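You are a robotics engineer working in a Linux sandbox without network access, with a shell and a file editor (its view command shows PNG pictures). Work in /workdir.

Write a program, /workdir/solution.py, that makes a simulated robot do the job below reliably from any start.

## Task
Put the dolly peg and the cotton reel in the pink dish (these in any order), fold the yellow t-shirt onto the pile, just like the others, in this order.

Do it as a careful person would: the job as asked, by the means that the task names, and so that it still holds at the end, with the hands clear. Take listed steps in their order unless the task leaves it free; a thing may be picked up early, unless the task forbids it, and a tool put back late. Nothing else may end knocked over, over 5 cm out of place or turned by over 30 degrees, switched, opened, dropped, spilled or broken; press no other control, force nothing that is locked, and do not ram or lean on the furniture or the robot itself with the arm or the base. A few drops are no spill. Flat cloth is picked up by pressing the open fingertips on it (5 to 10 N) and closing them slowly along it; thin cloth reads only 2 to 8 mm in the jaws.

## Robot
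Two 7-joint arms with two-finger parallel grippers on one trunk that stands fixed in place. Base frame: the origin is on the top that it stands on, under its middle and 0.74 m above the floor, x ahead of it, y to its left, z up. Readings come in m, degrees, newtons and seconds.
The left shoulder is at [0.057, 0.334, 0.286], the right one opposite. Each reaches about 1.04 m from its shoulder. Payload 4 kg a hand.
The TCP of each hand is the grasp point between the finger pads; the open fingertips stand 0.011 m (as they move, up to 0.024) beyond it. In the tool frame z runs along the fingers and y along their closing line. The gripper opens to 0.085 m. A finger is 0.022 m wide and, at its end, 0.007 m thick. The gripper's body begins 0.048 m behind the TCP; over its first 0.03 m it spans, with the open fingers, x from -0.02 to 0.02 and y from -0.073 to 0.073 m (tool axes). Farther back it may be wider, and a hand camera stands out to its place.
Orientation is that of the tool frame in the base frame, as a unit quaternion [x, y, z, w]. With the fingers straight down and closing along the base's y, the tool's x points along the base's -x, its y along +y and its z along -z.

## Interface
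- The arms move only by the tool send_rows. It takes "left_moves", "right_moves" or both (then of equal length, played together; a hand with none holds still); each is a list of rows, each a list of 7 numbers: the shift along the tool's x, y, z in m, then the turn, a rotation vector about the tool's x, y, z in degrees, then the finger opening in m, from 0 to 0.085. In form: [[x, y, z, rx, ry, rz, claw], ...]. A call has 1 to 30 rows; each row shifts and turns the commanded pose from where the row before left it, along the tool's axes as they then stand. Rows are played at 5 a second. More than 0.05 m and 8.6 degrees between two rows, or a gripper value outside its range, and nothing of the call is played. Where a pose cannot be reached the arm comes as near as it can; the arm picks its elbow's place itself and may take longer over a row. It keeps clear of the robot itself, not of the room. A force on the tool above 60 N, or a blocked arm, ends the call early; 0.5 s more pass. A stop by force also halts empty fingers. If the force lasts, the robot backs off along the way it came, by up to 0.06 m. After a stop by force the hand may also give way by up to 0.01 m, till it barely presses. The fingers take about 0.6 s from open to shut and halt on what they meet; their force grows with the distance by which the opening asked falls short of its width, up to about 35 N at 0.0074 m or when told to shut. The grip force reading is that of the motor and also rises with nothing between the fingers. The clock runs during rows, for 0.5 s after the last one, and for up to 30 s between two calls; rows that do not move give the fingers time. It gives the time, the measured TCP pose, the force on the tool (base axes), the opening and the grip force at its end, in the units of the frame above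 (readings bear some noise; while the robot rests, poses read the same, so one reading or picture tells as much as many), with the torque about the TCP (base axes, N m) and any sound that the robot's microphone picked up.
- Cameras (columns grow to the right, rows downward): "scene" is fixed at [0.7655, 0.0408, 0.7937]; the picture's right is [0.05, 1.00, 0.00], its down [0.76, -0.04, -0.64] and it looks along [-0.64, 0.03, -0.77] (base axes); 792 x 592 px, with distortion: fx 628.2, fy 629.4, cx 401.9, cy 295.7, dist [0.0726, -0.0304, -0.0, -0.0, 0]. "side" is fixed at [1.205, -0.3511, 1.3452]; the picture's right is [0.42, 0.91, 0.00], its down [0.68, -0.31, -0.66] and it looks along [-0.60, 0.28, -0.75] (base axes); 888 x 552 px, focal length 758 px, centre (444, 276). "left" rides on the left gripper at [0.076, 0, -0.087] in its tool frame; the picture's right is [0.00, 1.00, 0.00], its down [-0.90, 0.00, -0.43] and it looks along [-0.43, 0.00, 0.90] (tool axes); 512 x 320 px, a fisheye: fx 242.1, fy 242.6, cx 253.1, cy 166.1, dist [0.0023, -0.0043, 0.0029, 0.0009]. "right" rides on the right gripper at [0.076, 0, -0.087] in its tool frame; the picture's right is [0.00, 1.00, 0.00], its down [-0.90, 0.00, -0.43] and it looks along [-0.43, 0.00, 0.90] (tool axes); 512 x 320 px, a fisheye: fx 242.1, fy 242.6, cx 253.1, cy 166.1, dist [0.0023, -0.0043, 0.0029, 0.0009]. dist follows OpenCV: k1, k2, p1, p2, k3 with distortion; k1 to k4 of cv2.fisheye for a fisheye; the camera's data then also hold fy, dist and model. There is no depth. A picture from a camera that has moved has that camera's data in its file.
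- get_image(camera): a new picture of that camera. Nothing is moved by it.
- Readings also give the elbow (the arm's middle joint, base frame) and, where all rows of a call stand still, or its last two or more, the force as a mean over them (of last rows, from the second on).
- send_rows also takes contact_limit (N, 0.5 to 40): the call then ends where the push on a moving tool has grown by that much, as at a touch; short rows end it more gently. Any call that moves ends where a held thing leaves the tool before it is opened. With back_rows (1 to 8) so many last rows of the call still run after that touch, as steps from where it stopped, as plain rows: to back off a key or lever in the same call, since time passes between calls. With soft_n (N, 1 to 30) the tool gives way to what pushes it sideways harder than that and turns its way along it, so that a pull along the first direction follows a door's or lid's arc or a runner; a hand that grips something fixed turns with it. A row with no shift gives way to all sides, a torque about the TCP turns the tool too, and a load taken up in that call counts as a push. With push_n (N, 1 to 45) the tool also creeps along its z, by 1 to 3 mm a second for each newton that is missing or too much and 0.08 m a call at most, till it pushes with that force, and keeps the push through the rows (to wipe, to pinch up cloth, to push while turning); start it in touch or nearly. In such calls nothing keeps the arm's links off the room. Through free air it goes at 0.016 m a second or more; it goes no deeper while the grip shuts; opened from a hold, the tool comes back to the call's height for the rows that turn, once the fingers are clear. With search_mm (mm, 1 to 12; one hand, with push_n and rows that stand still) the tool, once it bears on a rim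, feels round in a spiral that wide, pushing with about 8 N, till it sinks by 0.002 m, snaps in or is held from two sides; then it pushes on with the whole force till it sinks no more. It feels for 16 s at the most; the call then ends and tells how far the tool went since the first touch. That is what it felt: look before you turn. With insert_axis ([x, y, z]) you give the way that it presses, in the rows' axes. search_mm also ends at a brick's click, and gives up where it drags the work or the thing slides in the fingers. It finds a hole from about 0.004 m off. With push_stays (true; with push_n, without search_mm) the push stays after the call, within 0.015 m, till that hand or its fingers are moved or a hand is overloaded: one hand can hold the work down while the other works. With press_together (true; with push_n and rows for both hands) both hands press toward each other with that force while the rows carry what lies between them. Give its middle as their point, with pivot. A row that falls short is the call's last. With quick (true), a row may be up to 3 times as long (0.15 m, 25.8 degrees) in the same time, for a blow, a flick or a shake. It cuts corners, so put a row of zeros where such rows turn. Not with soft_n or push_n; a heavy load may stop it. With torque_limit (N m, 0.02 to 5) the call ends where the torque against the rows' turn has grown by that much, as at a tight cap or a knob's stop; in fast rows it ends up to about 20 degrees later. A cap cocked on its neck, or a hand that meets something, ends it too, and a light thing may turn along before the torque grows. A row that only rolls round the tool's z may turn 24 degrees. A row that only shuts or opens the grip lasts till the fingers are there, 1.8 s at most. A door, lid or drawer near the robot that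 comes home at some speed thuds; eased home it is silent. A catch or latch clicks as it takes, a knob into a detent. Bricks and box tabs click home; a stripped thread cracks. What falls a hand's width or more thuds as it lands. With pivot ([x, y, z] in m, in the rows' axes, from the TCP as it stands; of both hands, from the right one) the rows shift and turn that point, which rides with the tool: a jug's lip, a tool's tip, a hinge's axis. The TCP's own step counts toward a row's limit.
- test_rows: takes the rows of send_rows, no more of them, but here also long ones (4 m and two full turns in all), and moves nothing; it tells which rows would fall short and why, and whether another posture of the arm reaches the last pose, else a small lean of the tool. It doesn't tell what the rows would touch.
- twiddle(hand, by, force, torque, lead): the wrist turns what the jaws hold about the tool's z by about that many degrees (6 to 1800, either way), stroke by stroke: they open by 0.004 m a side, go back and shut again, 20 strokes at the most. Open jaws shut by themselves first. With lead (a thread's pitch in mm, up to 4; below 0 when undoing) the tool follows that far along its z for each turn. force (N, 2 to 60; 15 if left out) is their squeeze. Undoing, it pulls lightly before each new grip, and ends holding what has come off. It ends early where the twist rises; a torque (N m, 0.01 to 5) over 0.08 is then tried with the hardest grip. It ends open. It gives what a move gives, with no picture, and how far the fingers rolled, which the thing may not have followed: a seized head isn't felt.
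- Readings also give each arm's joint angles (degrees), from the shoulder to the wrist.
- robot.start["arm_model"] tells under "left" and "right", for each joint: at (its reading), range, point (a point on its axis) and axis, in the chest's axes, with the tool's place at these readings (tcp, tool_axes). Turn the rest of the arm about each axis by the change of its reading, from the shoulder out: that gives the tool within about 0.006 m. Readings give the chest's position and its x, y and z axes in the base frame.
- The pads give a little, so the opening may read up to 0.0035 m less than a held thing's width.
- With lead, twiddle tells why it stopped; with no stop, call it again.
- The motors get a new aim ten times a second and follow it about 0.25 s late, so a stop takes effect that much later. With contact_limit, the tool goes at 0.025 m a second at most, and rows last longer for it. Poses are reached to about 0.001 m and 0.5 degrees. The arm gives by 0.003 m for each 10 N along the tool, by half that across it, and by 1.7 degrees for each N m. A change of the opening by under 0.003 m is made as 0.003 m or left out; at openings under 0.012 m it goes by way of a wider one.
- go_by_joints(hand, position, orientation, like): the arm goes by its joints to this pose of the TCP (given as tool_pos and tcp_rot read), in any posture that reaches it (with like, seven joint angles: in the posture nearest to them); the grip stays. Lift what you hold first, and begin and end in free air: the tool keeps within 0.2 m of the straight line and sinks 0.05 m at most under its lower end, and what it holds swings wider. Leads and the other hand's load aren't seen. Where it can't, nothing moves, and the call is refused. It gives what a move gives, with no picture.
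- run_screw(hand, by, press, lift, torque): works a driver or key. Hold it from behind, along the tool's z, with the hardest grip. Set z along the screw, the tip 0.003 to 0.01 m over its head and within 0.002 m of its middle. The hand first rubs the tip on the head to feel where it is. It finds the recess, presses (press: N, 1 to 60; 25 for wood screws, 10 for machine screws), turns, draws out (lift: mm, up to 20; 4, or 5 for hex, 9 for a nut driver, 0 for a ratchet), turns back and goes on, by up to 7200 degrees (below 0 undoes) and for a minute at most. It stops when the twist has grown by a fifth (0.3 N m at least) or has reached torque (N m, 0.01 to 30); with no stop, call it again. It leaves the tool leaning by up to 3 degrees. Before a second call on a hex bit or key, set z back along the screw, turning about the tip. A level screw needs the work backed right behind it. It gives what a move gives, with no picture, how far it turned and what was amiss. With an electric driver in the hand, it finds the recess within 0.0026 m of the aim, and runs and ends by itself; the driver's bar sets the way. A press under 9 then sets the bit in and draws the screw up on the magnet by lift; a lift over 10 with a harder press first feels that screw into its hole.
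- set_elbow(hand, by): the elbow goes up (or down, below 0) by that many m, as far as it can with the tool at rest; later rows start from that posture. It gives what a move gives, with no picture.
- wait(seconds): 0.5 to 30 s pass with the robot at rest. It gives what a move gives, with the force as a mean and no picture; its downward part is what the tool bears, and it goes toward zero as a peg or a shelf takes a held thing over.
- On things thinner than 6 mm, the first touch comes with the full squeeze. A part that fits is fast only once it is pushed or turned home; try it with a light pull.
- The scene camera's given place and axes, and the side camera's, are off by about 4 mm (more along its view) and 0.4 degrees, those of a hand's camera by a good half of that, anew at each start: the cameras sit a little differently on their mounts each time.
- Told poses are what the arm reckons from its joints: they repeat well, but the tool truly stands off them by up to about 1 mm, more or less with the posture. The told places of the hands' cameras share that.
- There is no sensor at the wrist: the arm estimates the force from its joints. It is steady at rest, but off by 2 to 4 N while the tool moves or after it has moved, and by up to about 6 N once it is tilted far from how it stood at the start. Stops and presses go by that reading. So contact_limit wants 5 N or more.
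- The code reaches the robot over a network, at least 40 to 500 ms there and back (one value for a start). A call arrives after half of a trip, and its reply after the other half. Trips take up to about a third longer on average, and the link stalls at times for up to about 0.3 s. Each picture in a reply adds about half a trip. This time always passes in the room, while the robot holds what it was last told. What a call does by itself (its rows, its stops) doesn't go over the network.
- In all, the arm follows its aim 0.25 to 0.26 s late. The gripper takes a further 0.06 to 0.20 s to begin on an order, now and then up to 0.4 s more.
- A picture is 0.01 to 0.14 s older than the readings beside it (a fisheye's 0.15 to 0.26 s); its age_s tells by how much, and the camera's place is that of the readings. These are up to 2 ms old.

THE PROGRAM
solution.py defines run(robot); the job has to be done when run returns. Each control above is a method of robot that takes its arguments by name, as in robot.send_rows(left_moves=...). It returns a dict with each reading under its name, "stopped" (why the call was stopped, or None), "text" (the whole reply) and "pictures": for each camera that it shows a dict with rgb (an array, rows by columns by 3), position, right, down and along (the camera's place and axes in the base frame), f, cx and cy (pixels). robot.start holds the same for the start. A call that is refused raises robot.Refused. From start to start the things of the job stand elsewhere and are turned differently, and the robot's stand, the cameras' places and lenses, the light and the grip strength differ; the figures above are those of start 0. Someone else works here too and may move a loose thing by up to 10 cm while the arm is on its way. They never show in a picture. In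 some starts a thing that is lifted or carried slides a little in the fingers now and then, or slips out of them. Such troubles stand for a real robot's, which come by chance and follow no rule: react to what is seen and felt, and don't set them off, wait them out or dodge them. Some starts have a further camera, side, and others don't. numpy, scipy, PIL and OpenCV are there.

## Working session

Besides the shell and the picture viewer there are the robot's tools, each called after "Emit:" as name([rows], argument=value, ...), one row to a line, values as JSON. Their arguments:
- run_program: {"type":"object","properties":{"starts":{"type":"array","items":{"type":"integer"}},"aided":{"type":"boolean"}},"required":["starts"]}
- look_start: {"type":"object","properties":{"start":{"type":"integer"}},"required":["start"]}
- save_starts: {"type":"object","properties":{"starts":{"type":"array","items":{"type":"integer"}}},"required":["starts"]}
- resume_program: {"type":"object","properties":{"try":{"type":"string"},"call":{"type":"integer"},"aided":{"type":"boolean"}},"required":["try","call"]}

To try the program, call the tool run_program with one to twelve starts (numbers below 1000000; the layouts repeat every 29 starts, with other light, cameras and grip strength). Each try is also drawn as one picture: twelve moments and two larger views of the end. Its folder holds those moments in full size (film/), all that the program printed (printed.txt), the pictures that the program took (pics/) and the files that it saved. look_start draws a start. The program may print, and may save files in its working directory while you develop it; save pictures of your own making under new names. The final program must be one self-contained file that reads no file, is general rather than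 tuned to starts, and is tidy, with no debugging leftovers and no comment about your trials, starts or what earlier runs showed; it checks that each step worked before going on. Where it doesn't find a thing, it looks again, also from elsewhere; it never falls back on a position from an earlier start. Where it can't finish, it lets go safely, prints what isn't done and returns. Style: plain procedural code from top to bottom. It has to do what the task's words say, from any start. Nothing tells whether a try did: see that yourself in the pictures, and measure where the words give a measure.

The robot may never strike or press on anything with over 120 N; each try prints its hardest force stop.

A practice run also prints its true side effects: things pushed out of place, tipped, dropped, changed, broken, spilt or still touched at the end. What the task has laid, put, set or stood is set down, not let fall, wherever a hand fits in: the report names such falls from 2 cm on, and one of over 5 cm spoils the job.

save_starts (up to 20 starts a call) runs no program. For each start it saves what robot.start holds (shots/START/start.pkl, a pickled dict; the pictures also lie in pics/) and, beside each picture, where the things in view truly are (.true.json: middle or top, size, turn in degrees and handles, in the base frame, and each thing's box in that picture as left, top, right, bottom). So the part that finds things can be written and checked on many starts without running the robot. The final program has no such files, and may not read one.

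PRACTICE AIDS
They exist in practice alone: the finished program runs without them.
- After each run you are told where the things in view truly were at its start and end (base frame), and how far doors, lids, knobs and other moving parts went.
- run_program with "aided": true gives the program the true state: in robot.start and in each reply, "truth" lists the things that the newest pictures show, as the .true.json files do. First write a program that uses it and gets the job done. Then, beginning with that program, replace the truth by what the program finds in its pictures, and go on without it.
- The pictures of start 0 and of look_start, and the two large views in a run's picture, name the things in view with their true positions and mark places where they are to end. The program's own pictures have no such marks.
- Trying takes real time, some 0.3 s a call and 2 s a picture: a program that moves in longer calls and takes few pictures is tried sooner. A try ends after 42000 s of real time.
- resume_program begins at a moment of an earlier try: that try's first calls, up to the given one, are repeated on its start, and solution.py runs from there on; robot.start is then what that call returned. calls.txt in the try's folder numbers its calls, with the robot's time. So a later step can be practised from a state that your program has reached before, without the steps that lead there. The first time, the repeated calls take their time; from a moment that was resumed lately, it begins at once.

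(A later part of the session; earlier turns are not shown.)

View /workdir/tmp/a.png

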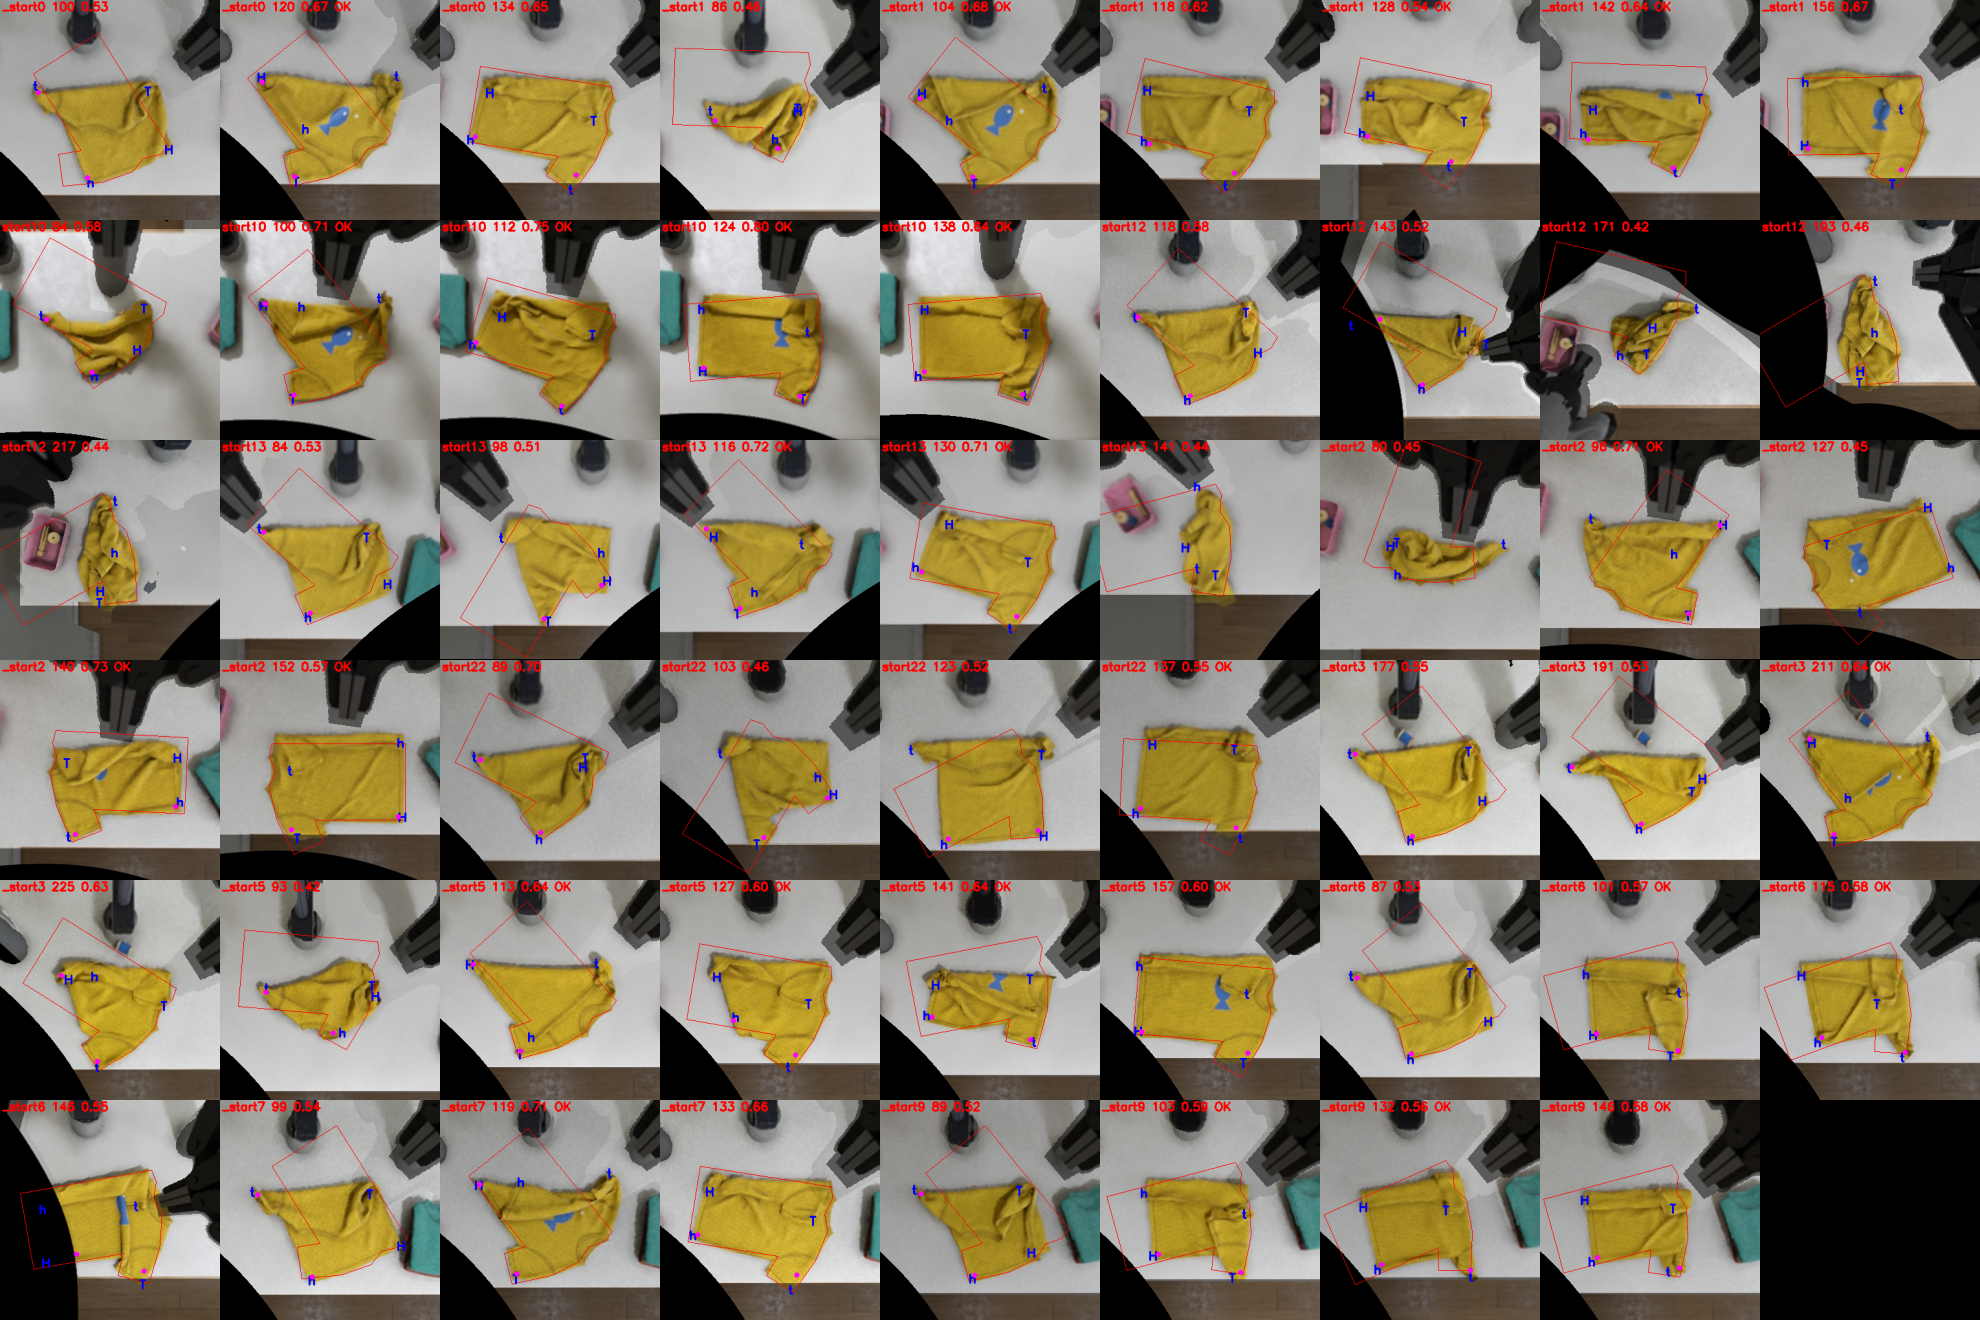

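```bash
cd /workdir; cat sol/1_motion.py
```

```text
"""Put the dolly peg and the cotton reel in the dish, then fold the t-shirt onto the pile.

A hand's pose is [x, y, z, heading, lean x, lean y]: the place of the shut fingertips, the
direction of the hand's camera (the jaws close across it) and how the fingers lean from
straight down, in radians. A flat thing's frame is (origin, angle of its second axis).
"""
import cv2
import numpy as np
from scipy.spatial.transform import Rotation

HANDS = ("left", "right")
OTHER = {"left": "right", "right": "left"}
SIDE = {"left": 1.0, "right": -1.0}
SHOULDER = {"left": np.array([0.06, 0.334, 0.286]), "right": np.array([0.06, -0.334, 0.286])}
TRUNK = np.array([-0.03, 0.0])
UPPER_ARM, FOREARM, HAND, TIP = 0.4208, 0.3143, 0.334, 0.024

# Balls that stand for a hand: place in the tool frame from the fingertips, and radius.
HAND_BALLS = np.array([
    [0, 0, -0.02, 0.02], [0, 0.035, -0.08, 0.03], [0, -0.035, -0.08, 0.03],
    [0, 0, -0.14, 0.045], [0, 0, -0.2, 0.045], [0, 0, -0.27, 0.048], [0, 0, -HAND, 0.052],
    [0.076, 0, -0.115, 0.022], [0.055, 0.02, -0.2, 0.033], [0.055, -0.02, -0.2, 0.033]])
RADII = np.r_[HAND_BALLS[:, 3], [0.046] * 4, [0.056], [0.046] * 4, [0.056], [0.047] * 4]
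PITCHES = np.radians(np.arange(-52, 53, 4))

now = {}  # what is known at present: readings, grips, pictures and the things found


# ---------------------------------------------------------------- geometry

def unit(angle):
    return np.array([np.cos(angle), np.sin(angle)])


def bearing(vector):
    return np.arctan2(vector[1], vector[0])


def wrap(angle, period=2 * np.pi):
    return (angle + period / 2) % period - period / 2


def place(frame, points):
    """Base coordinates of points given across and along a flat thing."""
    origin, angle = frame
    return origin + np.asarray(points) @ np.array([unit(angle - np.pi / 2), unit(angle)])


def local(frame, points):
    origin, angle = frame
    return (np.asarray(points) - origin) @ np.array([unit(angle - np.pi / 2), unit(angle)]).T


def rectangle(size):
    return np.array([[1, 1], [1, -1], [-1, -1], [-1, 1]]) * np.array(size) / 2


def gap_to(frame, size, points):
    """How far points lie outside a rectangle (below zero inside it)."""
    out = np.abs(local(frame, points)) - np.array(size) / 2
    return np.linalg.norm(np.maximum(out, 0), axis=-1) + np.minimum(out.max(axis=-1), 0)


# ---------------------------------------------------------------- the arms

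def rotation(poses):
    poses = np.atleast_2d(poses)
    zero = np.zeros(len(poses))
    lean = Rotation.from_rotvec(np.c_[poses[:, 5], -poses[:, 4], zero])
    return lean * Rotation.from_quat(np.c_[np.cos(poses[:, 3] / 2), np.sin(poses[:, 3] / 2), zero, zero])


def note(reply):
    """Keep the readings of a reply, with each hand's pose in this program's terms."""
    now["reply"] = reply
    for hand in HANDS:
        turn = Rotation.from_quat(reply[hand + "_tcp_rot"])
        axis = turn.apply([0, 0, 1])
        tip = np.array(reply[hand + "_tool_pos"]) + TIP * axis
        lean = np.arccos(np.clip(-axis[2], -1, 1)) * unit(bearing(axis))
        camera = (Rotation.from_rotvec([-lean[1], lean[0], 0]) * turn).apply([1, 0, 0])
        outward = bearing(tip - HAND * axis - SHOULDER[hand])
        now[hand] = np.r_[tip, outward + wrap(bearing(camera) - outward), lean]
    return reply


def skeleton(hand, poses):
    """Centres of the balls that stand for an arm with its elbow up, for each pose."""
    poses = np.atleast_2d(poses)
    axes = rotation(poses).as_matrix()
    balls = poses[:, None, :3] + np.einsum("nij,kj->nki", axes, HAND_BALLS[:, :3])
    shoulder, wrist = SHOULDER[hand], balls[:, 6]
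    span = wrist - shoulder
    flat, far = np.linalg.norm(span[:, :2], axis=1) + 1e-9, np.linalg.norm(span, axis=1)
    opening = (UPPER_ARM ** 2 + far ** 2 - FOREARM ** 2) / (2 * UPPER_ARM * far)
    rise = np.arctan2(span[:, 2], flat) + np.arccos(np.clip(opening, -1, 1))
    elbow = shoulder + UPPER_ARM * np.c_[span[:, :2] * (np.cos(rise) / flat)[:, None], np.sin(rise)]
    share = np.arange(1, 6)[None, :, None] / 5
    column = shoulder * np.c_[np.ones((4, 2)), [0.75, 0.5, 0.25, 0.05]]
    return np.concatenate([balls, wrist[:, None] + (elbow - wrist)[:, None] * share,
                           elbow[:, None] + (shoulder - elbow)[:, None] * share,
                           np.broadcast_to(column, (len(poses), 4, 3))], axis=1)


def strain(hand, poses, other_pose=None):
    """Cost of poses for nearing a joint limit, the robot, the table or a wall; 1 is tight."""
    poses = np.atleast_2d(poses)
    balls = skeleton(hand, poses)
    wrist, elbow = balls[:, 6], balls[:, 14]
    span = wrist - SHOULDER[hand]
    far = np.linalg.norm(span, axis=1)
    forearm, (camera, _, fingers) = (wrist - elbow) / FOREARM, rotation(poses).as_matrix().transpose(2, 0, 1)
    bend = np.arccos(np.clip(np.sum(forearm * fingers, axis=1), -1, 1))
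    outward = np.arctan2(span[:, 1], span[:, 0])
    droop = np.sum(np.cross(forearm, fingers)[:, :2] * unit(outward + np.pi / 2).T, axis=1)
    twist = np.arctan2(np.sum(np.cross(camera, forearm) * fingers, axis=1), np.sum(camera * forearm, axis=1))
    roll = poses[:, 3] - outward
    roll += wrap(twist - roll) * np.clip(droop / 0.3, 0, 1)
    excess = [(far - 0.70) / 0.022, (0.29 - far) / 0.025, (bend - 1.85) / 0.14, (0.25 - droop) / 0.4,
              (0.16 - np.linalg.norm(span[:, :2], axis=1)) / 0.06, (np.abs(roll) - 2.5) / 0.4]
    cost = sum(np.maximum(term, 0) ** 2 for term in excess)

    def crowding(gaps, wanted):
        return np.maximum(1 - gaps.reshape(len(poses), -1).min(axis=1) / wanted, 0) ** 2

    def between(mine, fixed, radii):
        squares = (mine ** 2).sum(-1)[..., None] + (fixed ** 2).sum(-1) - 2 * mine @ fixed.T
        return np.sqrt(np.maximum(squares, 0)) - RADII[:mine.shape[1], None] - radii

    moving, radii = balls[:, :19], RADII[:19]
    others = skeleton(OTHER[hand], now[OTHER[hand]] if other_pose is None else other_pose)[0]
    cost += 3 * crowding(between(moving, others, RADII), 0.05)
    cost += 3 * crowding(between(balls[:, :10], balls[0, 19:], RADII[19:]), 0.035)
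    cost += 3 * crowding(np.linalg.norm(moving[..., :2] - TRUNK, axis=2) - radii - 0.035, 0.04)
    cost += 3 * crowding(moving[:, 1:, 2] - radii[1:], 0.025)
    low, high = now["room"]
    inside = np.minimum(moving[..., :2] - low, high - moving[..., :2]).min(axis=2)
    return cost + 3 * crowding(inside - radii, 0.03)


def easiest(hand, poses, other_pose=None, extra=0.0):
    """The least strained of some poses, upright ones first, and its cost."""
    poses = np.asarray(poses)
    cost = strain(hand, poses, other_pose) + 0.6 * (poses[:, 4:] ** 2).sum(axis=1) + extra
    return poses[np.argmin(cost)].copy(), cost.min()


def level_poses(point, headings, pitches=PITCHES):
    """Poses at a point that keep both fingertips equally high, either way round."""
    return np.array([[*point, heading, *(pitch * unit(heading))]
                     for given in headings for heading in wrap(given, np.pi) + np.pi * np.array([-1, 0, 1])
                     for pitch in pitches])


def relax(hand, pose, before, other_pose):
    """The pose with the lean, not far from the one before, that eases the arm most."""
    steps = np.radians([-27, -19, -12, -7, -3, 0, 3, 7, 12, 19, 27])
    change = np.stack(np.meshgrid(steps, steps), axis=-1).reshape(-1, 2)
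    poses = np.c_[np.tile(pose[:4], (len(change), 1)), before[4:6] + change]
    return easiest(hand, poses, other_pose, 0.6 * (change ** 2).sum(axis=1))[0]


def plan(ways, start=None):
    """Poses and openings, close together, along the hands' ways.

    A way is a list of (target, opening). A target is [x, y, z], with a heading, or with a
    heading and a lean; None keeps the pose or the opening.
    """
    last = {hand: np.r_[(start or now)[hand], now["grip"][hand]] for hand in HANDS}
    track = [dict(last)]
    for leg in zip(*ways.values()):
        begin, goal, given = dict(last), {}, {}
        for hand, (target, opening) in zip(ways, leg):
            target = last[hand][:6] if target is None else np.asarray(target, float)
            goal[hand] = np.r_[target, last[hand][len(target):6], last[hand][6] if opening is None else opening]
            given[hand] = len(target) == 6
        parts = max(max(np.linalg.norm(goal[hand][:3] - begin[hand][:3]) / 0.08,
                        abs(goal[hand][3] - begin[hand][3]) / 0.5, 1) for hand in ways)
        for share in np.linspace(0, 1, int(np.ceil(parts)) + 1)[1:]:
            ahead = {hand: begin[hand] + share * (goal[hand] - begin[hand]) for hand in ways}
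            for hand in ways:
                pose = ahead[hand][:6]
                if not given[hand]:
                    pose = relax(hand, pose, last[hand], last[OTHER[hand]][:6])
                elif share < 1 and strain(hand, pose, last[OTHER[hand]][:6])[0] > 0.6:
                    pose = relax(hand, pose, pose, last[OTHER[hand]][:6])
                last[hand] = np.r_[pose, goal[hand][6]]
            track.append(dict(last))
    return {hand: np.array([step[hand] for step in track]) for hand in ways}


def in_rows(tracks, pace):
    """The tracks in steps that fit a row, and the rows for these steps."""
    rows_needed = 0
    for track in tracks.values():
        turns = rotation(track)
        tcp = track[:, :3] - TIP * turns.apply([0, 0, 1])
        rows_needed = np.maximum(rows_needed, np.maximum(
            np.linalg.norm(np.diff(tcp, axis=0), axis=1) / pace, (turns[:-1].inv() * turns[1:]).magnitude() / 0.135))
    clock = np.r_[0, np.cumsum(rows_needed + 1e-3)]
    ticks = np.linspace(0, clock[-1], int(np.ceil(clock[-1])) + 1)
    steps, rows = {}, {}
    for hand, track in tracks.items():
        poses = np.array([np.interp(ticks, clock, column) for column in track[:, :6].T]).T
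        steps[hand] = np.c_[poses, track[np.minimum(np.searchsorted(clock, ticks), len(track) - 1), 6]]
        turns = rotation(poses)
        shifts = turns[:-1].inv().apply(np.diff(poses[:, :3] - TIP * turns.apply([0, 0, 1]), axis=0))
        rows[hand] = np.c_[shifts, np.degrees((turns[:-1].inv() * turns[1:]).as_rotvec()), steps[hand][1:, 6]]
    return steps, rows


def move(robot, ways, pace=0.045, **options):
    """Play the ways of one or both hands, passing over steps out of reach; true if they got to their ends."""
    tracks = plan(ways)
    for _ in range(8):
        steps, rows = in_rows(tracks, pace)
        reply = note(robot.send_rows(**{hand + "_moves": rows[hand][:30].tolist() for hand in ways}, **options))
        misses = sum(np.linalg.norm((steps[hand][1:31, :6] - now[hand]) * [1, 1, 1, 0.05, 0.05, 0.05], axis=1)
                     for hand in ways)
        short = misses[-1] > 0.012 * len(ways)
        reached = 1 + np.argmin(misses) if short else len(misses)
        for hand in ways:
            now["grip"][hand] = steps[hand][reached, 6]
        last = len(steps[hand]) - 1
        if reply["stopped"] or reached == last:
            return not reply["stopped"] and not short
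        tracks = {hand: np.vstack([np.r_[now[hand], now["grip"][hand]], steps[hand][min(reached + 1 + 3 * short, last):]])
                  for hand in ways}
    return False


def set_grip(robot, openings, **options):
    """Stand still and take each hand through its list of openings."""
    rows = {hand + "_moves": [[0, 0, 0, 0, 0, 0, float(width)] for width in widths]
            for hand, widths in openings.items()}
    for hand, widths in openings.items():
        now["grip"][hand] = widths[-1]
    return not note(robot.send_rows(**rows, **options))["stopped"]


def width_in(hand):
    return now["reply"][hand + "_opening"]


def raised(pose, by):
    return np.asarray(pose, float) + np.r_[0, 0, by, np.zeros(len(pose) - 3)]


def at_height(pose, height):
    return raised(pose, height - pose[2])


def rest_pose(hand):
    return np.array([0.38, SIDE[hand] * 0.26, 0.36, 0.0, 0.0, 0.0])


def stand_up(robot, hand):
    """Bring a free hand to its rest pose, with the elbow up and the camera outward."""
    pose = rest_pose(hand)
    note(robot.go_by_joints(hand=hand, position=raised(pose, TIP)[:3].tolist(),
                            orientation=rotation(pose).as_quat()[0].tolist(),
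                            like=[SIDE[hand] * 13, 0, 0, 95, 0, 85, -SIDE[hand] * 13]))


def wound_up(hand):
    """Whether the wrist of a hand that points down has rolled over."""
    angles = now["reply"][hand + "_joint angles"]
    return abs(angles[4]) > 90 or angles[5] < 0
```

```bash
cd /workdir; cat sol/2_sight.py
```

```text
# ---------------------------------------------------------------- seeing

# Hue from, hue to (0 to 180) and least saturation, once the table is made grey.
COLOURS = {"yellow": (19, 34, 140), "pink": (150, 178, 45), "teal": (70, 96, 70),
           "blue": (97, 125, 55), "wood": (8, 28, 50), "any": (0, 180, 60)}
TABLE_SIZE = (0.71, 1.39)


def pixels_of(picture, points):
    """Where points fall in a hand camera's picture, and whether they are in view."""
    ray = points - np.asarray(picture["position"], np.float32)
    x, y, z = (ray @ np.asarray(picture[axis], np.float32) for axis in ("right", "down", "along"))
    off = np.hypot(x, y) + 1e-9
    angle = np.arctan2(off, z)
    scale = angle * np.polyval([*picture["dist"][::-1], 1], angle ** 2) / off
    column, row = x * scale * picture["f"] + picture["cx"], y * scale * picture["fy"] + picture["cy"]
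    height, width = picture["rgb"].shape[:2]
    seen = (angle < 1.05) & (column > 1) & (column < width - 2) & (row > 1) & (row < height - 2)
    return column.astype(np.float32), row.astype(np.float32), seen


def take_picture(robot, hand):
    """A hand camera's picture with the table made grey and the robot's own parts marked."""
    picture = dict(robot.get_image(camera=hand)["pictures"][hand])
    rgb = picture["rgb"].astype(np.float32)
    if hand not in now["gain"]:
        patch = np.stack(np.meshgrid(np.arange(0.12, 0.43, 0.01), SIDE[hand] * np.arange(-0.2, 0.38, 0.01), [0]), -1)
        column, row, seen = pixels_of(picture, patch.reshape(-1, 3))
        samples = rgb[row[seen].astype(int), column[seen].astype(int)]
        dimmest = samples.min(axis=1)
        now["gain"][hand] = 190 / np.median(samples[dimmest >= np.percentile(dimmest, 75)], axis=0)
    picture["rgb"] = np.clip(rgb * now["gain"][hand], 0, 255).astype(np.uint8)
    hsv = cv2.cvtColor(cv2.blur(picture["rgb"], (3, 3)), cv2.COLOR_RGB2HSV)
    hidden = (hsv[..., 2] < 75) & (hsv[..., 1] < 110)
    _, labels = cv2.connectedComponents(cv2.morphologyEx(hidden.astype(np.uint8), cv2.MORPH_OPEN, np.ones((3, 3))))
    hidden = cv2.dilate((hidden & np.isin(labels, labels[-3][labels[-3] > 0])).astype(np.uint8), np.ones((7, 7)))
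    pose, half = now[hand], width_in(hand) / 2
    for sign in (1, -1):
        finger = np.array([[x, sign * y, z] for x in (-0.013, 0.013) for y in (half - 0.002, half + 0.011)
                           for z in (0.002, -0.05)])
        column, row, _ = pixels_of(picture, pose[:3] + rotation(pose).apply(finger))
        cv2.fillConvexPoly(hidden, cv2.convexHull(np.c_[column, row].astype(np.int32)), 1)
    balls = np.r_[skeleton(OTHER[hand], now[OTHER[hand]])[0], skeleton(hand, pose)[0, 15:]]
    for centre, radius in zip(balls, np.r_[RADII, RADII[15:]]):
        ray = centre - picture["position"]
        if ray @ picture["along"] > 0.2 * np.linalg.norm(ray):
            side = np.cross(ray, picture["down"])
            rim = np.array([side, np.cross(ray, side)])
            rim = unit(np.arange(0, 6.28, 0.4)).T @ (rim / np.linalg.norm(rim, axis=1)[:, None])
            column, row, _ = pixels_of(picture, centre + 1.1 * radius * rim)
            cv2.fillPoly(hidden, [np.c_[column, row].astype(np.int32)], 1)
    picture["hidden"] = hidden
    return picture


def from_above(picture, centre, reach, height, cell):
    """The picture laid onto a level plane around a centre; rows run along x, columns along y."""
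    reach = np.broadcast_to(reach, 2)
    x, y = (np.arange(c - r, c + r, cell, dtype=np.float32) for c, r in zip(centre, reach))
    points = np.stack(np.broadcast_arrays(x[:, None], y[None], np.float32(height)), axis=-1)
    column, row, seen = pixels_of(picture, points)
    rgb = cv2.remap(picture["rgb"], column, row, cv2.INTER_LINEAR)
    seen &= cv2.remap(picture["hidden"], column, row, cv2.INTER_NEAREST) == 0
    low, high = now["table"]
    on_table = ((points[..., :2] > low) & (points[..., :2] < high)).all(axis=-1)
    return {"rgb": rgb, "hsv": cv2.cvtColor(rgb, cv2.COLOR_RGB2HSV), "xy": points[..., :2],
            "seen": seen, "known": seen & on_table, "cell": cell}


def coloured(view, *names):
    hue, saturation, value = np.moveaxis(view["hsv"], -1, 0)
    mask = np.zeros(hue.shape, bool)
    for name in names:
        first, last, least = COLOURS[name]
        mask |= (hue >= first) & (hue <= last) & (saturation >= least)
    return mask & (value > 35) & (saturation > 125 - 0.4 * value) & view["known"]


def grown(view, mask, by):
    size = 2 * max(int(round(abs(by) / view["cell"])), 1) + 1
    disc = cv2.getStructuringElement(cv2.MORPH_ELLIPSE, (size, size))
    return (cv2.dilate if by > 0 else cv2.erode)(mask.astype(np.uint8), disc) > 0


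def blobs(view, mask, least_area):
    """The connected parts of a mask that are large enough, largest first."""
    count, labels, stats, _ = cv2.connectedComponentsWithStats(mask.astype(np.uint8))
    order = sorted(range(1, count), key=lambda k: -stats[k, cv2.CC_STAT_AREA])
    return [labels == k for k in order if stats[k, cv2.CC_STAT_AREA] * view["cell"] ** 2 >= least_area]


def box_of(points):
    """Frame (second axis along the longer side) and size of the least rectangle round points."""
    centre, size, degrees = cv2.minAreaRect(np.asarray(points * 1000, np.float32))
    angle = np.radians(degrees + (90 if size[1] > size[0] else 0))
    return (np.array(centre) / 1000, angle), np.sort(size) / 1000


def painted(view, outline):
    """The mask of an outline given in base coordinates."""
    mask = np.zeros(view["known"].shape, np.uint8)
    corners = (outline - view["xy"][0, 0])[:, ::-1] / view["cell"]
    return cv2.fillPoly(mask, [np.round(corners * 8).astype(np.int32)], 1, shift=3) > 0


def overlap(view, mask, outline):
    shape = painted(view, outline) & view["known"]
    return (shape & mask).sum() / max((shape | mask).sum(), 1)


def match(view, mask, outline, angles, traced=0):
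    """The frame in which an outline covers a mask best, and how well (up to 1).

    With traced, only the rim along so many of the outline's first points counts.
    """
    cell = view["cell"]
    evidence = cv2.GaussianBlur(np.where(mask, 1.0, -1.0 * view["known"]).astype(np.float32), (0, 0), 0.004 / cell)
    best = (-np.inf, None)
    for angle in angles:
        corners = place((np.zeros(2), angle), outline) / cell
        low = np.floor(corners.min(axis=0) - 0.03 / cell)
        stamp, rim = np.zeros((2, *(corners.max(axis=0) + 0.03 / cell - low + 1).astype(int)), np.uint8)
        corners = np.round((corners - low)[:, ::-1] * 8).astype(np.int32)
        stamp = cv2.fillPoly(stamp, [corners], 255, cv2.LINE_AA, 3).astype(np.float32) / 255
        if traced:
            stamp = (2 * stamp - 1) * cv2.polylines(rim, [corners[:traced]], False, 1, int(0.05 / cell), shift=3)
        score = cv2.filter2D(evidence, -1, stamp / np.abs(stamp).sum(), anchor=(0, 0), borderType=cv2.BORDER_CONSTANT)
        spot = np.unravel_index(np.argmax(score), score.shape)
        if score[spot] > best[0]:
            best = (score[spot], (view["xy"][spot] - low * cell, angle))
    return best[1], best[0] if traced else overlap(view, mask, place(best[1], outline))


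def edge_profile(views, axis, band):
    """Places along an axis and how sharp a long, straight edge runs across each."""
    profiles = []
    for view in views:
        shade = cv2.GaussianBlur(np.log(view["rgb"].astype(np.float32) + 10), (0, 0), 0.7)
        step = np.roll(shade, 2, axis) - np.roll(shade, -2, axis)
        step -= (np.roll(step, 4, axis) + np.roll(step, -4, axis)) / 2
        plain = grown(view, view["seen"] & ~coloured(view, "yellow", "pink", "teal"), -0.025)
        across = view["xy"][..., 1 - axis]
        usable = plain & (across > band[0]) & (across < band[1])
        median = np.ma.median(np.ma.masked_where(np.dstack([~usable] * 3), step), axis=1 - axis)
        strength = np.ma.sqrt((median ** 2).sum(axis=-1))
        profiles.append(np.ma.masked_where(usable.sum(axis=1 - axis) * view["cell"] < 0.2, strength))
    places = np.moveaxis(views[0]["xy"][..., axis], axis, 0)[:, 0]
    return places.astype(float), np.ma.stack(profiles).mean(axis=0).filled(0)


def measure_table(pictures):
    """Keep the corners of the table's top, and of the room that the arms may use over it."""
    now["table"] = (np.full(2, -np.inf), np.full(2, np.inf))
    views = [from_above(picture, (0.25, 0), (0.5, 1.15), 0, 0.004) for picture in pictures]
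    x, sharp = edge_profile(views, 0, (-0.35, 0.35))
    edges = np.flatnonzero((x > 0.3) & (sharp > 0.07))
    front = x[edges[0] + np.argmax(sharp[edges[0]:edges[0] + 7])] if len(edges) else 0.5
    y, sharp = edge_profile(views, 1, (front - 0.55, front - 0.01))
    pairs = np.sqrt(sharp + 0.01)
    pairs = pairs[:, None] * pairs * (np.abs(y - y[:, None] - TABLE_SIZE[1]) < 0.018) * (y[:, None] < -0.37) * (y > 0.37)
    right, left = y[list(np.unravel_index(np.argmax(pairs), pairs.shape))]
    floor = np.mean([coloured(view, "wood")[view["xy"][..., 0] > front].sum() for view in views]) * 0.004 ** 2
    now["table"] = (np.array([front - TABLE_SIZE[0], right]), np.array([front, left]))
    now["room"] = (now["table"][0] - 0.02, now["table"][1] + [0.25 if floor > 0.02 else 0.02, 0.03])
```

```bash
cd /workdir; cat sol/3_things.py
```

```text
# ---------------------------------------------------------------- finding things

DISH_SIZE, DISH_RIM = (0.10, 0.15), 0.035
PILE_SIZE, PILE_TOP = (0.168, 0.208), 0.042
HEIGHT = {"peg": 0.008, "reel": 0.021, "dish": DISH_RIM, "pile": PILE_TOP, "shirt": 0.025}
POSTS = np.array([SHOULDER["left"][:2], SHOULDER["right"][:2], TRUNK])
POST_RADIUS = 0.052


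def survey(robot):
    """Raise both hands, measure the table and keep the pictures for finding things."""
    for hand in sorted(HANDS, key=lambda name: SIDE[name] * now[name][1]):
        stand_up(robot, hand)
    for outward in (False, True):
        low, high = now["table"]
        extent = {"left": high[1], "right": -low[1]}
        ways = {hand: [([0.42, SIDE[hand] * (max(extent[hand] - 0.4, 0.1) if outward else 0.26), 0.38, 0], 0.0)]
                for hand in HANDS}
        move(robot, ways)
        now["pictures"] += [take_picture(robot, hand) for hand in HANDS]
        measure_table(now["pictures"])
    rest(robot, HANDS)


def rest(robot, hands):
    hands = [hand for hand in hands if np.abs(now[hand] - rest_pose(hand)).max() > 0.02]
    if hands:
        move(robot, {hand: [(at_height(now[hand][:3], max(now[hand][2], 0.14)), None), (rest_pose(hand), None)]
                     for hand in hands})


def spot(picture, name, centre, reach, cell):
    """Frame of a thing in one picture and how fully it shows, or None."""
    view = from_above(picture, centre, reach, HEIGHT[name], cell)
    if name in ("peg", "reel"):
        large = sum(blobs(view, coloured(view, "yellow", "pink", "teal"), 0.003), np.zeros_like(view["known"])) > 0
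        mask = coloured(view, "wood", "blue", "yellow") & ~grown(view, large, 0.005)
        mask = grown(view, grown(view, grown(view, mask, 0.003), -0.006), 0.003) & grown(view, view["known"], -0.004)
        found = []
        for blob in blobs(view, mask, 0.0005):
            frame, size = box_of(view["xy"][blob])
            blue = (blob & coloured(view, "blue")).sum() / blob.sum()
            low, high = now["table"]
            if (frame[0] < low + [0.08, 0.012]).any() or (frame[0] > high - 0.008).any() or size[1] > 0.13:
                continue
            if "dish" in now and gap_to(now["dish"], DISH_SIZE, frame[0]) < 0:
                continue
            if name == "peg" and blue < 0.05 and size[1] > 0.06 and size[0] < 0.03:
                found.append((frame, 1 - abs(size[1] - 0.096) * 10 - abs(size[0] - 0.016) * 20))
            if name == "reel" and 0.022 < size[0] < 0.05 and (blue > 0.05 or size[1] < 0.065):
                found.append((frame, 0.8 + min(blue, 0.2) - abs(size[0] - 0.034) * 20))
        return max(found, key=lambda entry: entry[1], default=None)
    colour = {"dish": "pink", "pile": "teal", "shirt": "yellow"}[name]
    parts = blobs(view, coloured(view, colour), 0.002 if name == "dish" else 0.008)
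    if not parts:
        return None
    mask = grown(view, grown(view, parts[0], 0.02), -0.02)
    frame, size = box_of(view["xy"][mask])
    if name == "shirt":
        return frame, (grown(view, mask, 0.01) & view["known"]).sum() / grown(view, mask, 0.01).sum()
    view = from_above(picture, frame[0], 0.2, HEIGHT[name], 0.002)
    mask = grown(view, grown(view, coloured(view, colour), 0.004), -0.004)
    if name == "dish":
        points = view["xy"][grown(view, mask, -0.003)]
        mask = painted(view, cv2.convexHull(points.astype(np.float32))[:, 0]) & view["known"] | mask if len(points) else mask
    outline = rectangle(DISH_SIZE if name == "dish" else PILE_SIZE)
    frame, _ = match(view, mask, outline, np.radians(np.arange(0, 180, 9)))
    frame, fit = match(view, mask, outline, frame[1] + np.radians(np.arange(-6, 6.1, 1.5)))
    shape = painted(view, place(frame, outline))
    return frame, fit * (shape & view["known"]).sum() / shape.sum()


def look_pose(hand, point, height, other_pose=None):
    """Pose in which a hand's camera stands about that high over a point, and its cost."""
    outward = bearing(point[:2] - SHOULDER[hand][:2])
    poses = []
    for heading in outward + np.radians([0, -30, 30, -60, 60]):
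        for lean in ([0.0, 0.0], *(np.radians(tilt) * unit(outward) for tilt in (-30, -15, 15, 30, 45))):
            pose = np.r_[0, 0, 0, heading, lean]
            gaze, camera = rotation(pose).apply([[-0.2, 0, 0.98], [0.076, 0, -0.111]])
            pose[:3] = np.r_[point[:2], 0] - gaze * height - camera
            poses.append(pose)
    return easiest(hand, poses, other_pose, 0.1 * (np.array(poses)[:, 3] - outward) ** 2)


def look_at(robot, hand, point, height):
    pose, cost = look_pose(hand, point, height)
    if cost < 1.5:
        first = [(at_height(now[hand][:3], 0.13), None)] if now[hand][2] < 0.09 else []
        move(robot, {hand: first + [(pose, 0.0)]})
    return take_picture(robot, hand)


def nearest_hand(point):
    return "left" if point[1] > 0 else "right"


def find(robot, name):
    """Frame of a thing, from the pictures at hand or from new ones, checked by a near look."""
    low, high = now["table"]
    lookouts = [(x, y) for x in (0.3, 0.08) for y in np.linspace(low[1] + 0.2, high[1] - 0.2, 4)]
    pictures = now["pictures"]
    for lookout in [None, *lookouts]:
        if lookout is not None:
            rest(robot, [OTHER[nearest_hand(lookout)]])
            pictures = [look_at(robot, nearest_hand(lookout), np.array(lookout), 0.45)]
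        found = [spot(picture, name, (low + high) / 2, (high - low) / 2, 0.003) for picture in pictures]
        for frame, _ in sorted(filter(None, found), key=lambda entry: -entry[1])[:2]:
            hand = nearest_hand(frame[0])
            rest(robot, [OTHER[hand]])
            for _ in range(3):
                picture = look_at(robot, hand, frame[0], 0.3 if name in ("peg", "reel", "dish") else 0.42)
                near = spot(picture, name, frame[0], 0.25, 0.002)
                if near is None:
                    break
                moved, frame = np.linalg.norm(near[0][0] - frame[0]), near[0]
                log('near', name, near)
                if near[1] > 0.55 and moved < 0.05:
                    now["latest"] = picture
                    return frame
    return None


def find_pile(robot):
    """The pile's frame, with its second axis running from the collar to the fold."""
    frame = find(robot, "pile")
    if frame is None:
        return None
    view = from_above(now["latest"], frame[0], 0.18, PILE_TOP, 0.0015)
    shade = np.log(view["rgb"][..., 1].astype(np.float32) + 5)
    lines = np.abs(cv2.GaussianBlur(shade, (0, 0), 1.5) - cv2.GaussianBlur(shade, (0, 0), 5))
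    inner = grown(view, coloured(view, "teal"), -0.014)
    across, along = np.moveaxis(local(frame, view["xy"]), -1, 0)
    marks = [lines[inner & (np.abs(across) < 0.055) & (sign * along > 0.04)].mean() for sign in (-1, 1)]
    return frame[0], frame[1] + (0 if marks[0] > marks[1] else np.pi)


# ---------------------------------------------------------------- the peg, the reel and the dish

# Place in the dish (across, along), opening to come down with, and the width in the jaws.
SMALL = {"reel": ((0.017, 0.027), 0.058, 0.031), "peg": ((-0.017, -0.008), 0.042, 0.015)}
CARRY_HEIGHT = 0.053


def plan_carry(name, frame, dish, hands=HANDS):
    """Hand and poses to take a small thing and to set it in the dish, with the same pitch."""
    view = from_above(now["latest"], frame[0], 0.1, 0.015, 0.004)
    clutter = view["xy"][coloured(view, "any")]
    clutter = clutter[gap_to(frame, (0.03, 0.11) if name == "peg" else (0.055, 0.055), clutter) > 0]
    grasps = [frame[1]] if name == "peg" else np.radians(np.arange(0, 180, 15))
    sets = [dish[1]] if name == "peg" else dish[1] + np.radians([60, 75, 90, 105, 120])
    choices = []
    for hand in hands:
        for pitch in np.radians(np.arange(-45, 46, 7.5)):
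            takes = level_poses([*frame[0], 0.004], grasps, [pitch])
            fingers = frame[0] + 0.034 * np.array([unit(takes[:, 3] + turn).T for turn in (np.pi / 2, -np.pi / 2)])
            room = np.linalg.norm(fingers[:, :, None] - clutter, axis=-1).min(axis=(0, 2), initial=1)
            idle = rest_pose(OTHER[hand])
            take, cost = easiest(hand, takes, idle, np.maximum(1 - room / 0.025, 0) ** 2 * 2 + 0.02 * takes[:, 3] ** 2)
            puts = level_poses([*place(dish, SMALL[name][0]), 0.009], sets, [pitch])
            put, more = easiest(hand, puts, idle, 0.03 * (puts[:, 3] - take[3]) ** 2)
            choices.append((cost + more + 0.8 * (hand != nearest_hand(frame[0] + dish[0])), hand, take, put))
    return min(choices, key=lambda choice: choice[0])[1:]


def follow(pose, old, new):
    """A pose carried along with a thing from one frame to another."""
    turn = new[1] - old[1]
    lean = np.linalg.norm(pose[4:]) * unit(bearing(pose[4:]) + turn)
    return np.r_[place(new, local(old, pose[:2])), pose[2], pose[3] + turn, lean]


def same_way(frame, like):
    """A symmetric thing's frame, turned by half a turn if that brings it nearer to another."""
    return frame[0], like[1] + wrap(frame[1] - like[1], np.pi)


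def contents(picture, dish):
    """Area of the wood and thread that show inside the dish."""
    view = from_above(picture, dish[0], 0.12, 0.015, 0.0015)
    inside = gap_to(dish, DISH_SIZE, view["xy"]) < -0.004
    return (grown(view, coloured(view, "wood", "blue", "yellow"), -0.0015) & inside).sum() * view["cell"] ** 2


def find_dish(robot):
    """Measure the dish anew and keep its frame."""
    frame = None
    if "dish" in now:
        hand = nearest_hand(now["dish"][0])
        now["latest"] = look_at(robot, hand, now["dish"][0], 0.3)
        found = spot(now["latest"], "dish", now["dish"][0], 0.25, 0.002)
        frame = found[0] if found and found[1] > 0.75 else None
    frame = frame or find(robot, "dish")
    if frame is not None:
        now["dish"] = same_way(frame, now.get("dish", frame))
    return frame is not None


def take_small(robot, name, frame):
    """Grasp the peg or the reel; gives the hand and the pose to set it down in, or None."""
    opening, width = SMALL[name][1:]
    hand, take, put = plan_carry(name, frame, now["dish"])
    rest(robot, [OTHER[hand]])
    for height in (0.13, 0.06):
        move(robot, {hand: [(at_height(take, height), opening)]})
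        now["latest"] = take_picture(robot, hand)
        seen = spot(now["latest"], name, frame[0], 0.16, 0.001)
        if seen is None or np.linalg.norm(seen[0][0] - frame[0]) > 0.02:
            return None
        if height > 0.1:
            frame = seen[0]
            _, take, put = plan_carry(name, frame, now["dish"], [hand])
    move(robot, {hand: [(take, opening)]}, contact_limit=12)
    if now[hand][2] < 0.012:
        set_grip(robot, {hand: [0.0, 0.0]})
        if width - 0.008 < width_in(hand) < width + 0.014:
            return hand, put
        set_grip(robot, {hand: [opening]})
    move(robot, {hand: [(at_height(now[hand], 0.13), None)]})
    return None


def set_in_dish(robot, name, hand, put):
    """Carry what the hand holds low over the table and set it down in the dish."""
    width = width_in(hand)
    over = at_height(put, CARRY_HEIGHT)
    move(robot, {hand: [(at_height(now[hand], CARRY_HEIGHT), None)]}, pace=0.02)
    for _ in range(3):
        if width_in(hand) < width - 0.007:
            break
        move(robot, {hand: [(over, None)]}, pace=0.03)
        seen = spot(take_picture(robot, hand), "dish", now["dish"][0], 0.25, 0.002)
        if seen and np.linalg.norm(seen[0][0] - now["dish"][0]) < 0.012:
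            break
        move(robot, {hand: [(raised(over, 0.12), None)]}, pace=0.03)
        seen = spot(take_picture(robot, hand), "dish", now["dish"][0], 0.3, 0.002)
        if seen and seen[1] > 0.5:
            dish = same_way(seen[0], now["dish"])
            put, over = follow(put, now["dish"], dish), follow(over, now["dish"], dish)
            now["dish"] = dish
    if width_in(hand) > width - 0.007:
        move(robot, {hand: [(put, None)]}, contact_limit=7)
    set_grip(robot, {hand: [width + 0.011] * 2})
    move(robot, {hand: [(at_height(now[hand], 0.07), None), (at_height(now[hand], 0.13), 0.0)]}, pace=0.025)


def put_in_dish(robot, name):
    """Put the peg or the reel in the dish and see that it lies there."""
    for _ in range(6):
        if not find_dish(robot):
            return False
        before = contents(now["latest"], now["dish"])
        frame = find(robot, name)
        if frame is None:
            return False
        held = take_small(robot, name, frame)
        if held:
            set_in_dish(robot, name, *held)
            rest(robot, [held[0]])
            if find_dish(robot) and contents(now["latest"], now["dish"]) > before + 0.0003:
                return True
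        rest(robot, HANDS)
        now["pictures"] = [take_picture(robot, hand) for hand in HANDS] + now["pictures"][2:]
    return False


def dish_way_gap(start, goal, obstacles):
    """Least gap between the dish, sliding from one frame to another, and some points."""
    frames = [(start[0] + s * (goal[0] - start[0]), start[1] + s * (goal[1] - start[1])) for s in np.linspace(0.15, 1, 7)]
    return min(min(gap_to(frame, DISH_SIZE, POSTS).min() - POST_RADIUS,
                   gap_to(frame, DISH_SIZE, obstacles).min(initial=1)) for frame in frames)


def plan_slide(goals, costs):
    """Hand, rim grip and goal for sliding the dish to the best of some frames."""
    dish, choices = now["dish"], []
    for goal, cost in zip(goals, costs):
        for hand in HANDS:
            for rim, along in (((0.047, -0.025), 0), ((-0.047, -0.025), 0), ((0.01, -0.072), np.pi / 2)):
                grips = level_poses([*place(dish, rim), 0.022], [dish[1] + along], np.radians([-30, -15, 0, 15, 30]))
                idle = rest_pose(OTHER[hand])
                middle = ((dish[0] + goal[0]) / 2, (dish[1] + goal[1]) / 2)
                later = sum(strain(hand, [follow(grip, dish, frame) for grip in grips], idle) for frame in (middle, goal))
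                grip, total = easiest(hand, grips, idle, later + 0.03 * grips[:, 3] ** 2)
                choices.append((cost + total + 0.8 * (hand != nearest_hand(dish[0] + goal[0])), hand, grip, goal))
    return min(choices, key=lambda choice: choice[0])[1:]


def slide_dish(robot, goals, costs):
    """Slide the dish by its rim to one of some frames and see that it got there."""
    for _ in range(4):
        hand, grip, goal = plan_slide(goals, costs)
        rest(robot, [OTHER[hand]])
        move(robot, {hand: [(at_height(grip, 0.14), 0.026)]})
        seen = spot(take_picture(robot, hand), "dish", now["dish"][0], 0.25, 0.002)
        if seen and np.linalg.norm(seen[0][0] - now["dish"][0]) < 0.01:
            move(robot, {hand: [(at_height(grip, 0.055), None)]})
            if move(robot, {hand: [(grip, None)]}, contact_limit=8):
                set_grip(robot, {hand: [0.012, 0.0, 0.0]})
                move(robot, {hand: [(raised(follow(grip, now["dish"], goal), 0.001), None)]}, pace=0.018)
                now["dish"] = (goal[0] + now[hand][:2] - follow(grip, now["dish"], goal)[:2], goal[1])
                set_grip(robot, {hand: [0.024] * 2})
            move(robot, {hand: [(at_height(now[hand], 0.07), None), (at_height(now[hand], 0.13), 0.0)]}, pace=0.025)
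        rest(robot, [hand])
        if not find_dish(robot):
            return False
        if np.linalg.norm(now["dish"][0] - goal[0]) < 0.02 and abs(now["dish"][1] - goal[1]) < 0.2:
            return True
    return False


def make_room(robot, zone, obstacles):
    """Slide the dish out of the zone (frame and size) where the shirt will be spread."""
    dish, (low, high) = now["dish"], now["table"]
    rim = rectangle(DISH_SIZE)
    if gap_to(*zone, place(dish, rim)).min() > 0.03:
        return True
    options = []
    for x in np.arange(0.1, high[0], 0.025):
        for y in np.arange(low[1] + 0.05, high[1], 0.025):
            for turn in np.radians([0, -30, 30, -60, 60, -90, 90]):
                goal = (np.array([x, y]), dish[1] + turn)
                corners = place(goal, rim)
                if (corners > low + 0.012).all() and (corners < high - 0.012).all():
                    clear = min(gap_to(*zone, corners).min(), 0.07)
                    options.append((25 * (0.07 - clear) + np.linalg.norm(goal[0] - dish[0]) + 0.1 * abs(turn), goal))
    options.sort(key=lambda option: option[0])
    free = []
    for cost, goal in options:
        fresh = all(np.linalg.norm(goal[0] - other[0]) + 0.07 * abs(goal[1] - other[1]) > 0.05 for _, other in free)
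        if fresh and dish_way_gap(dish, goal, obstacles) > 0.012:
            free.append((cost, goal))
            if len(free) == 20:
                break
    return bool(free) and slide_dish(robot, [goal for _, goal in free], [cost for cost, _ in free])
```

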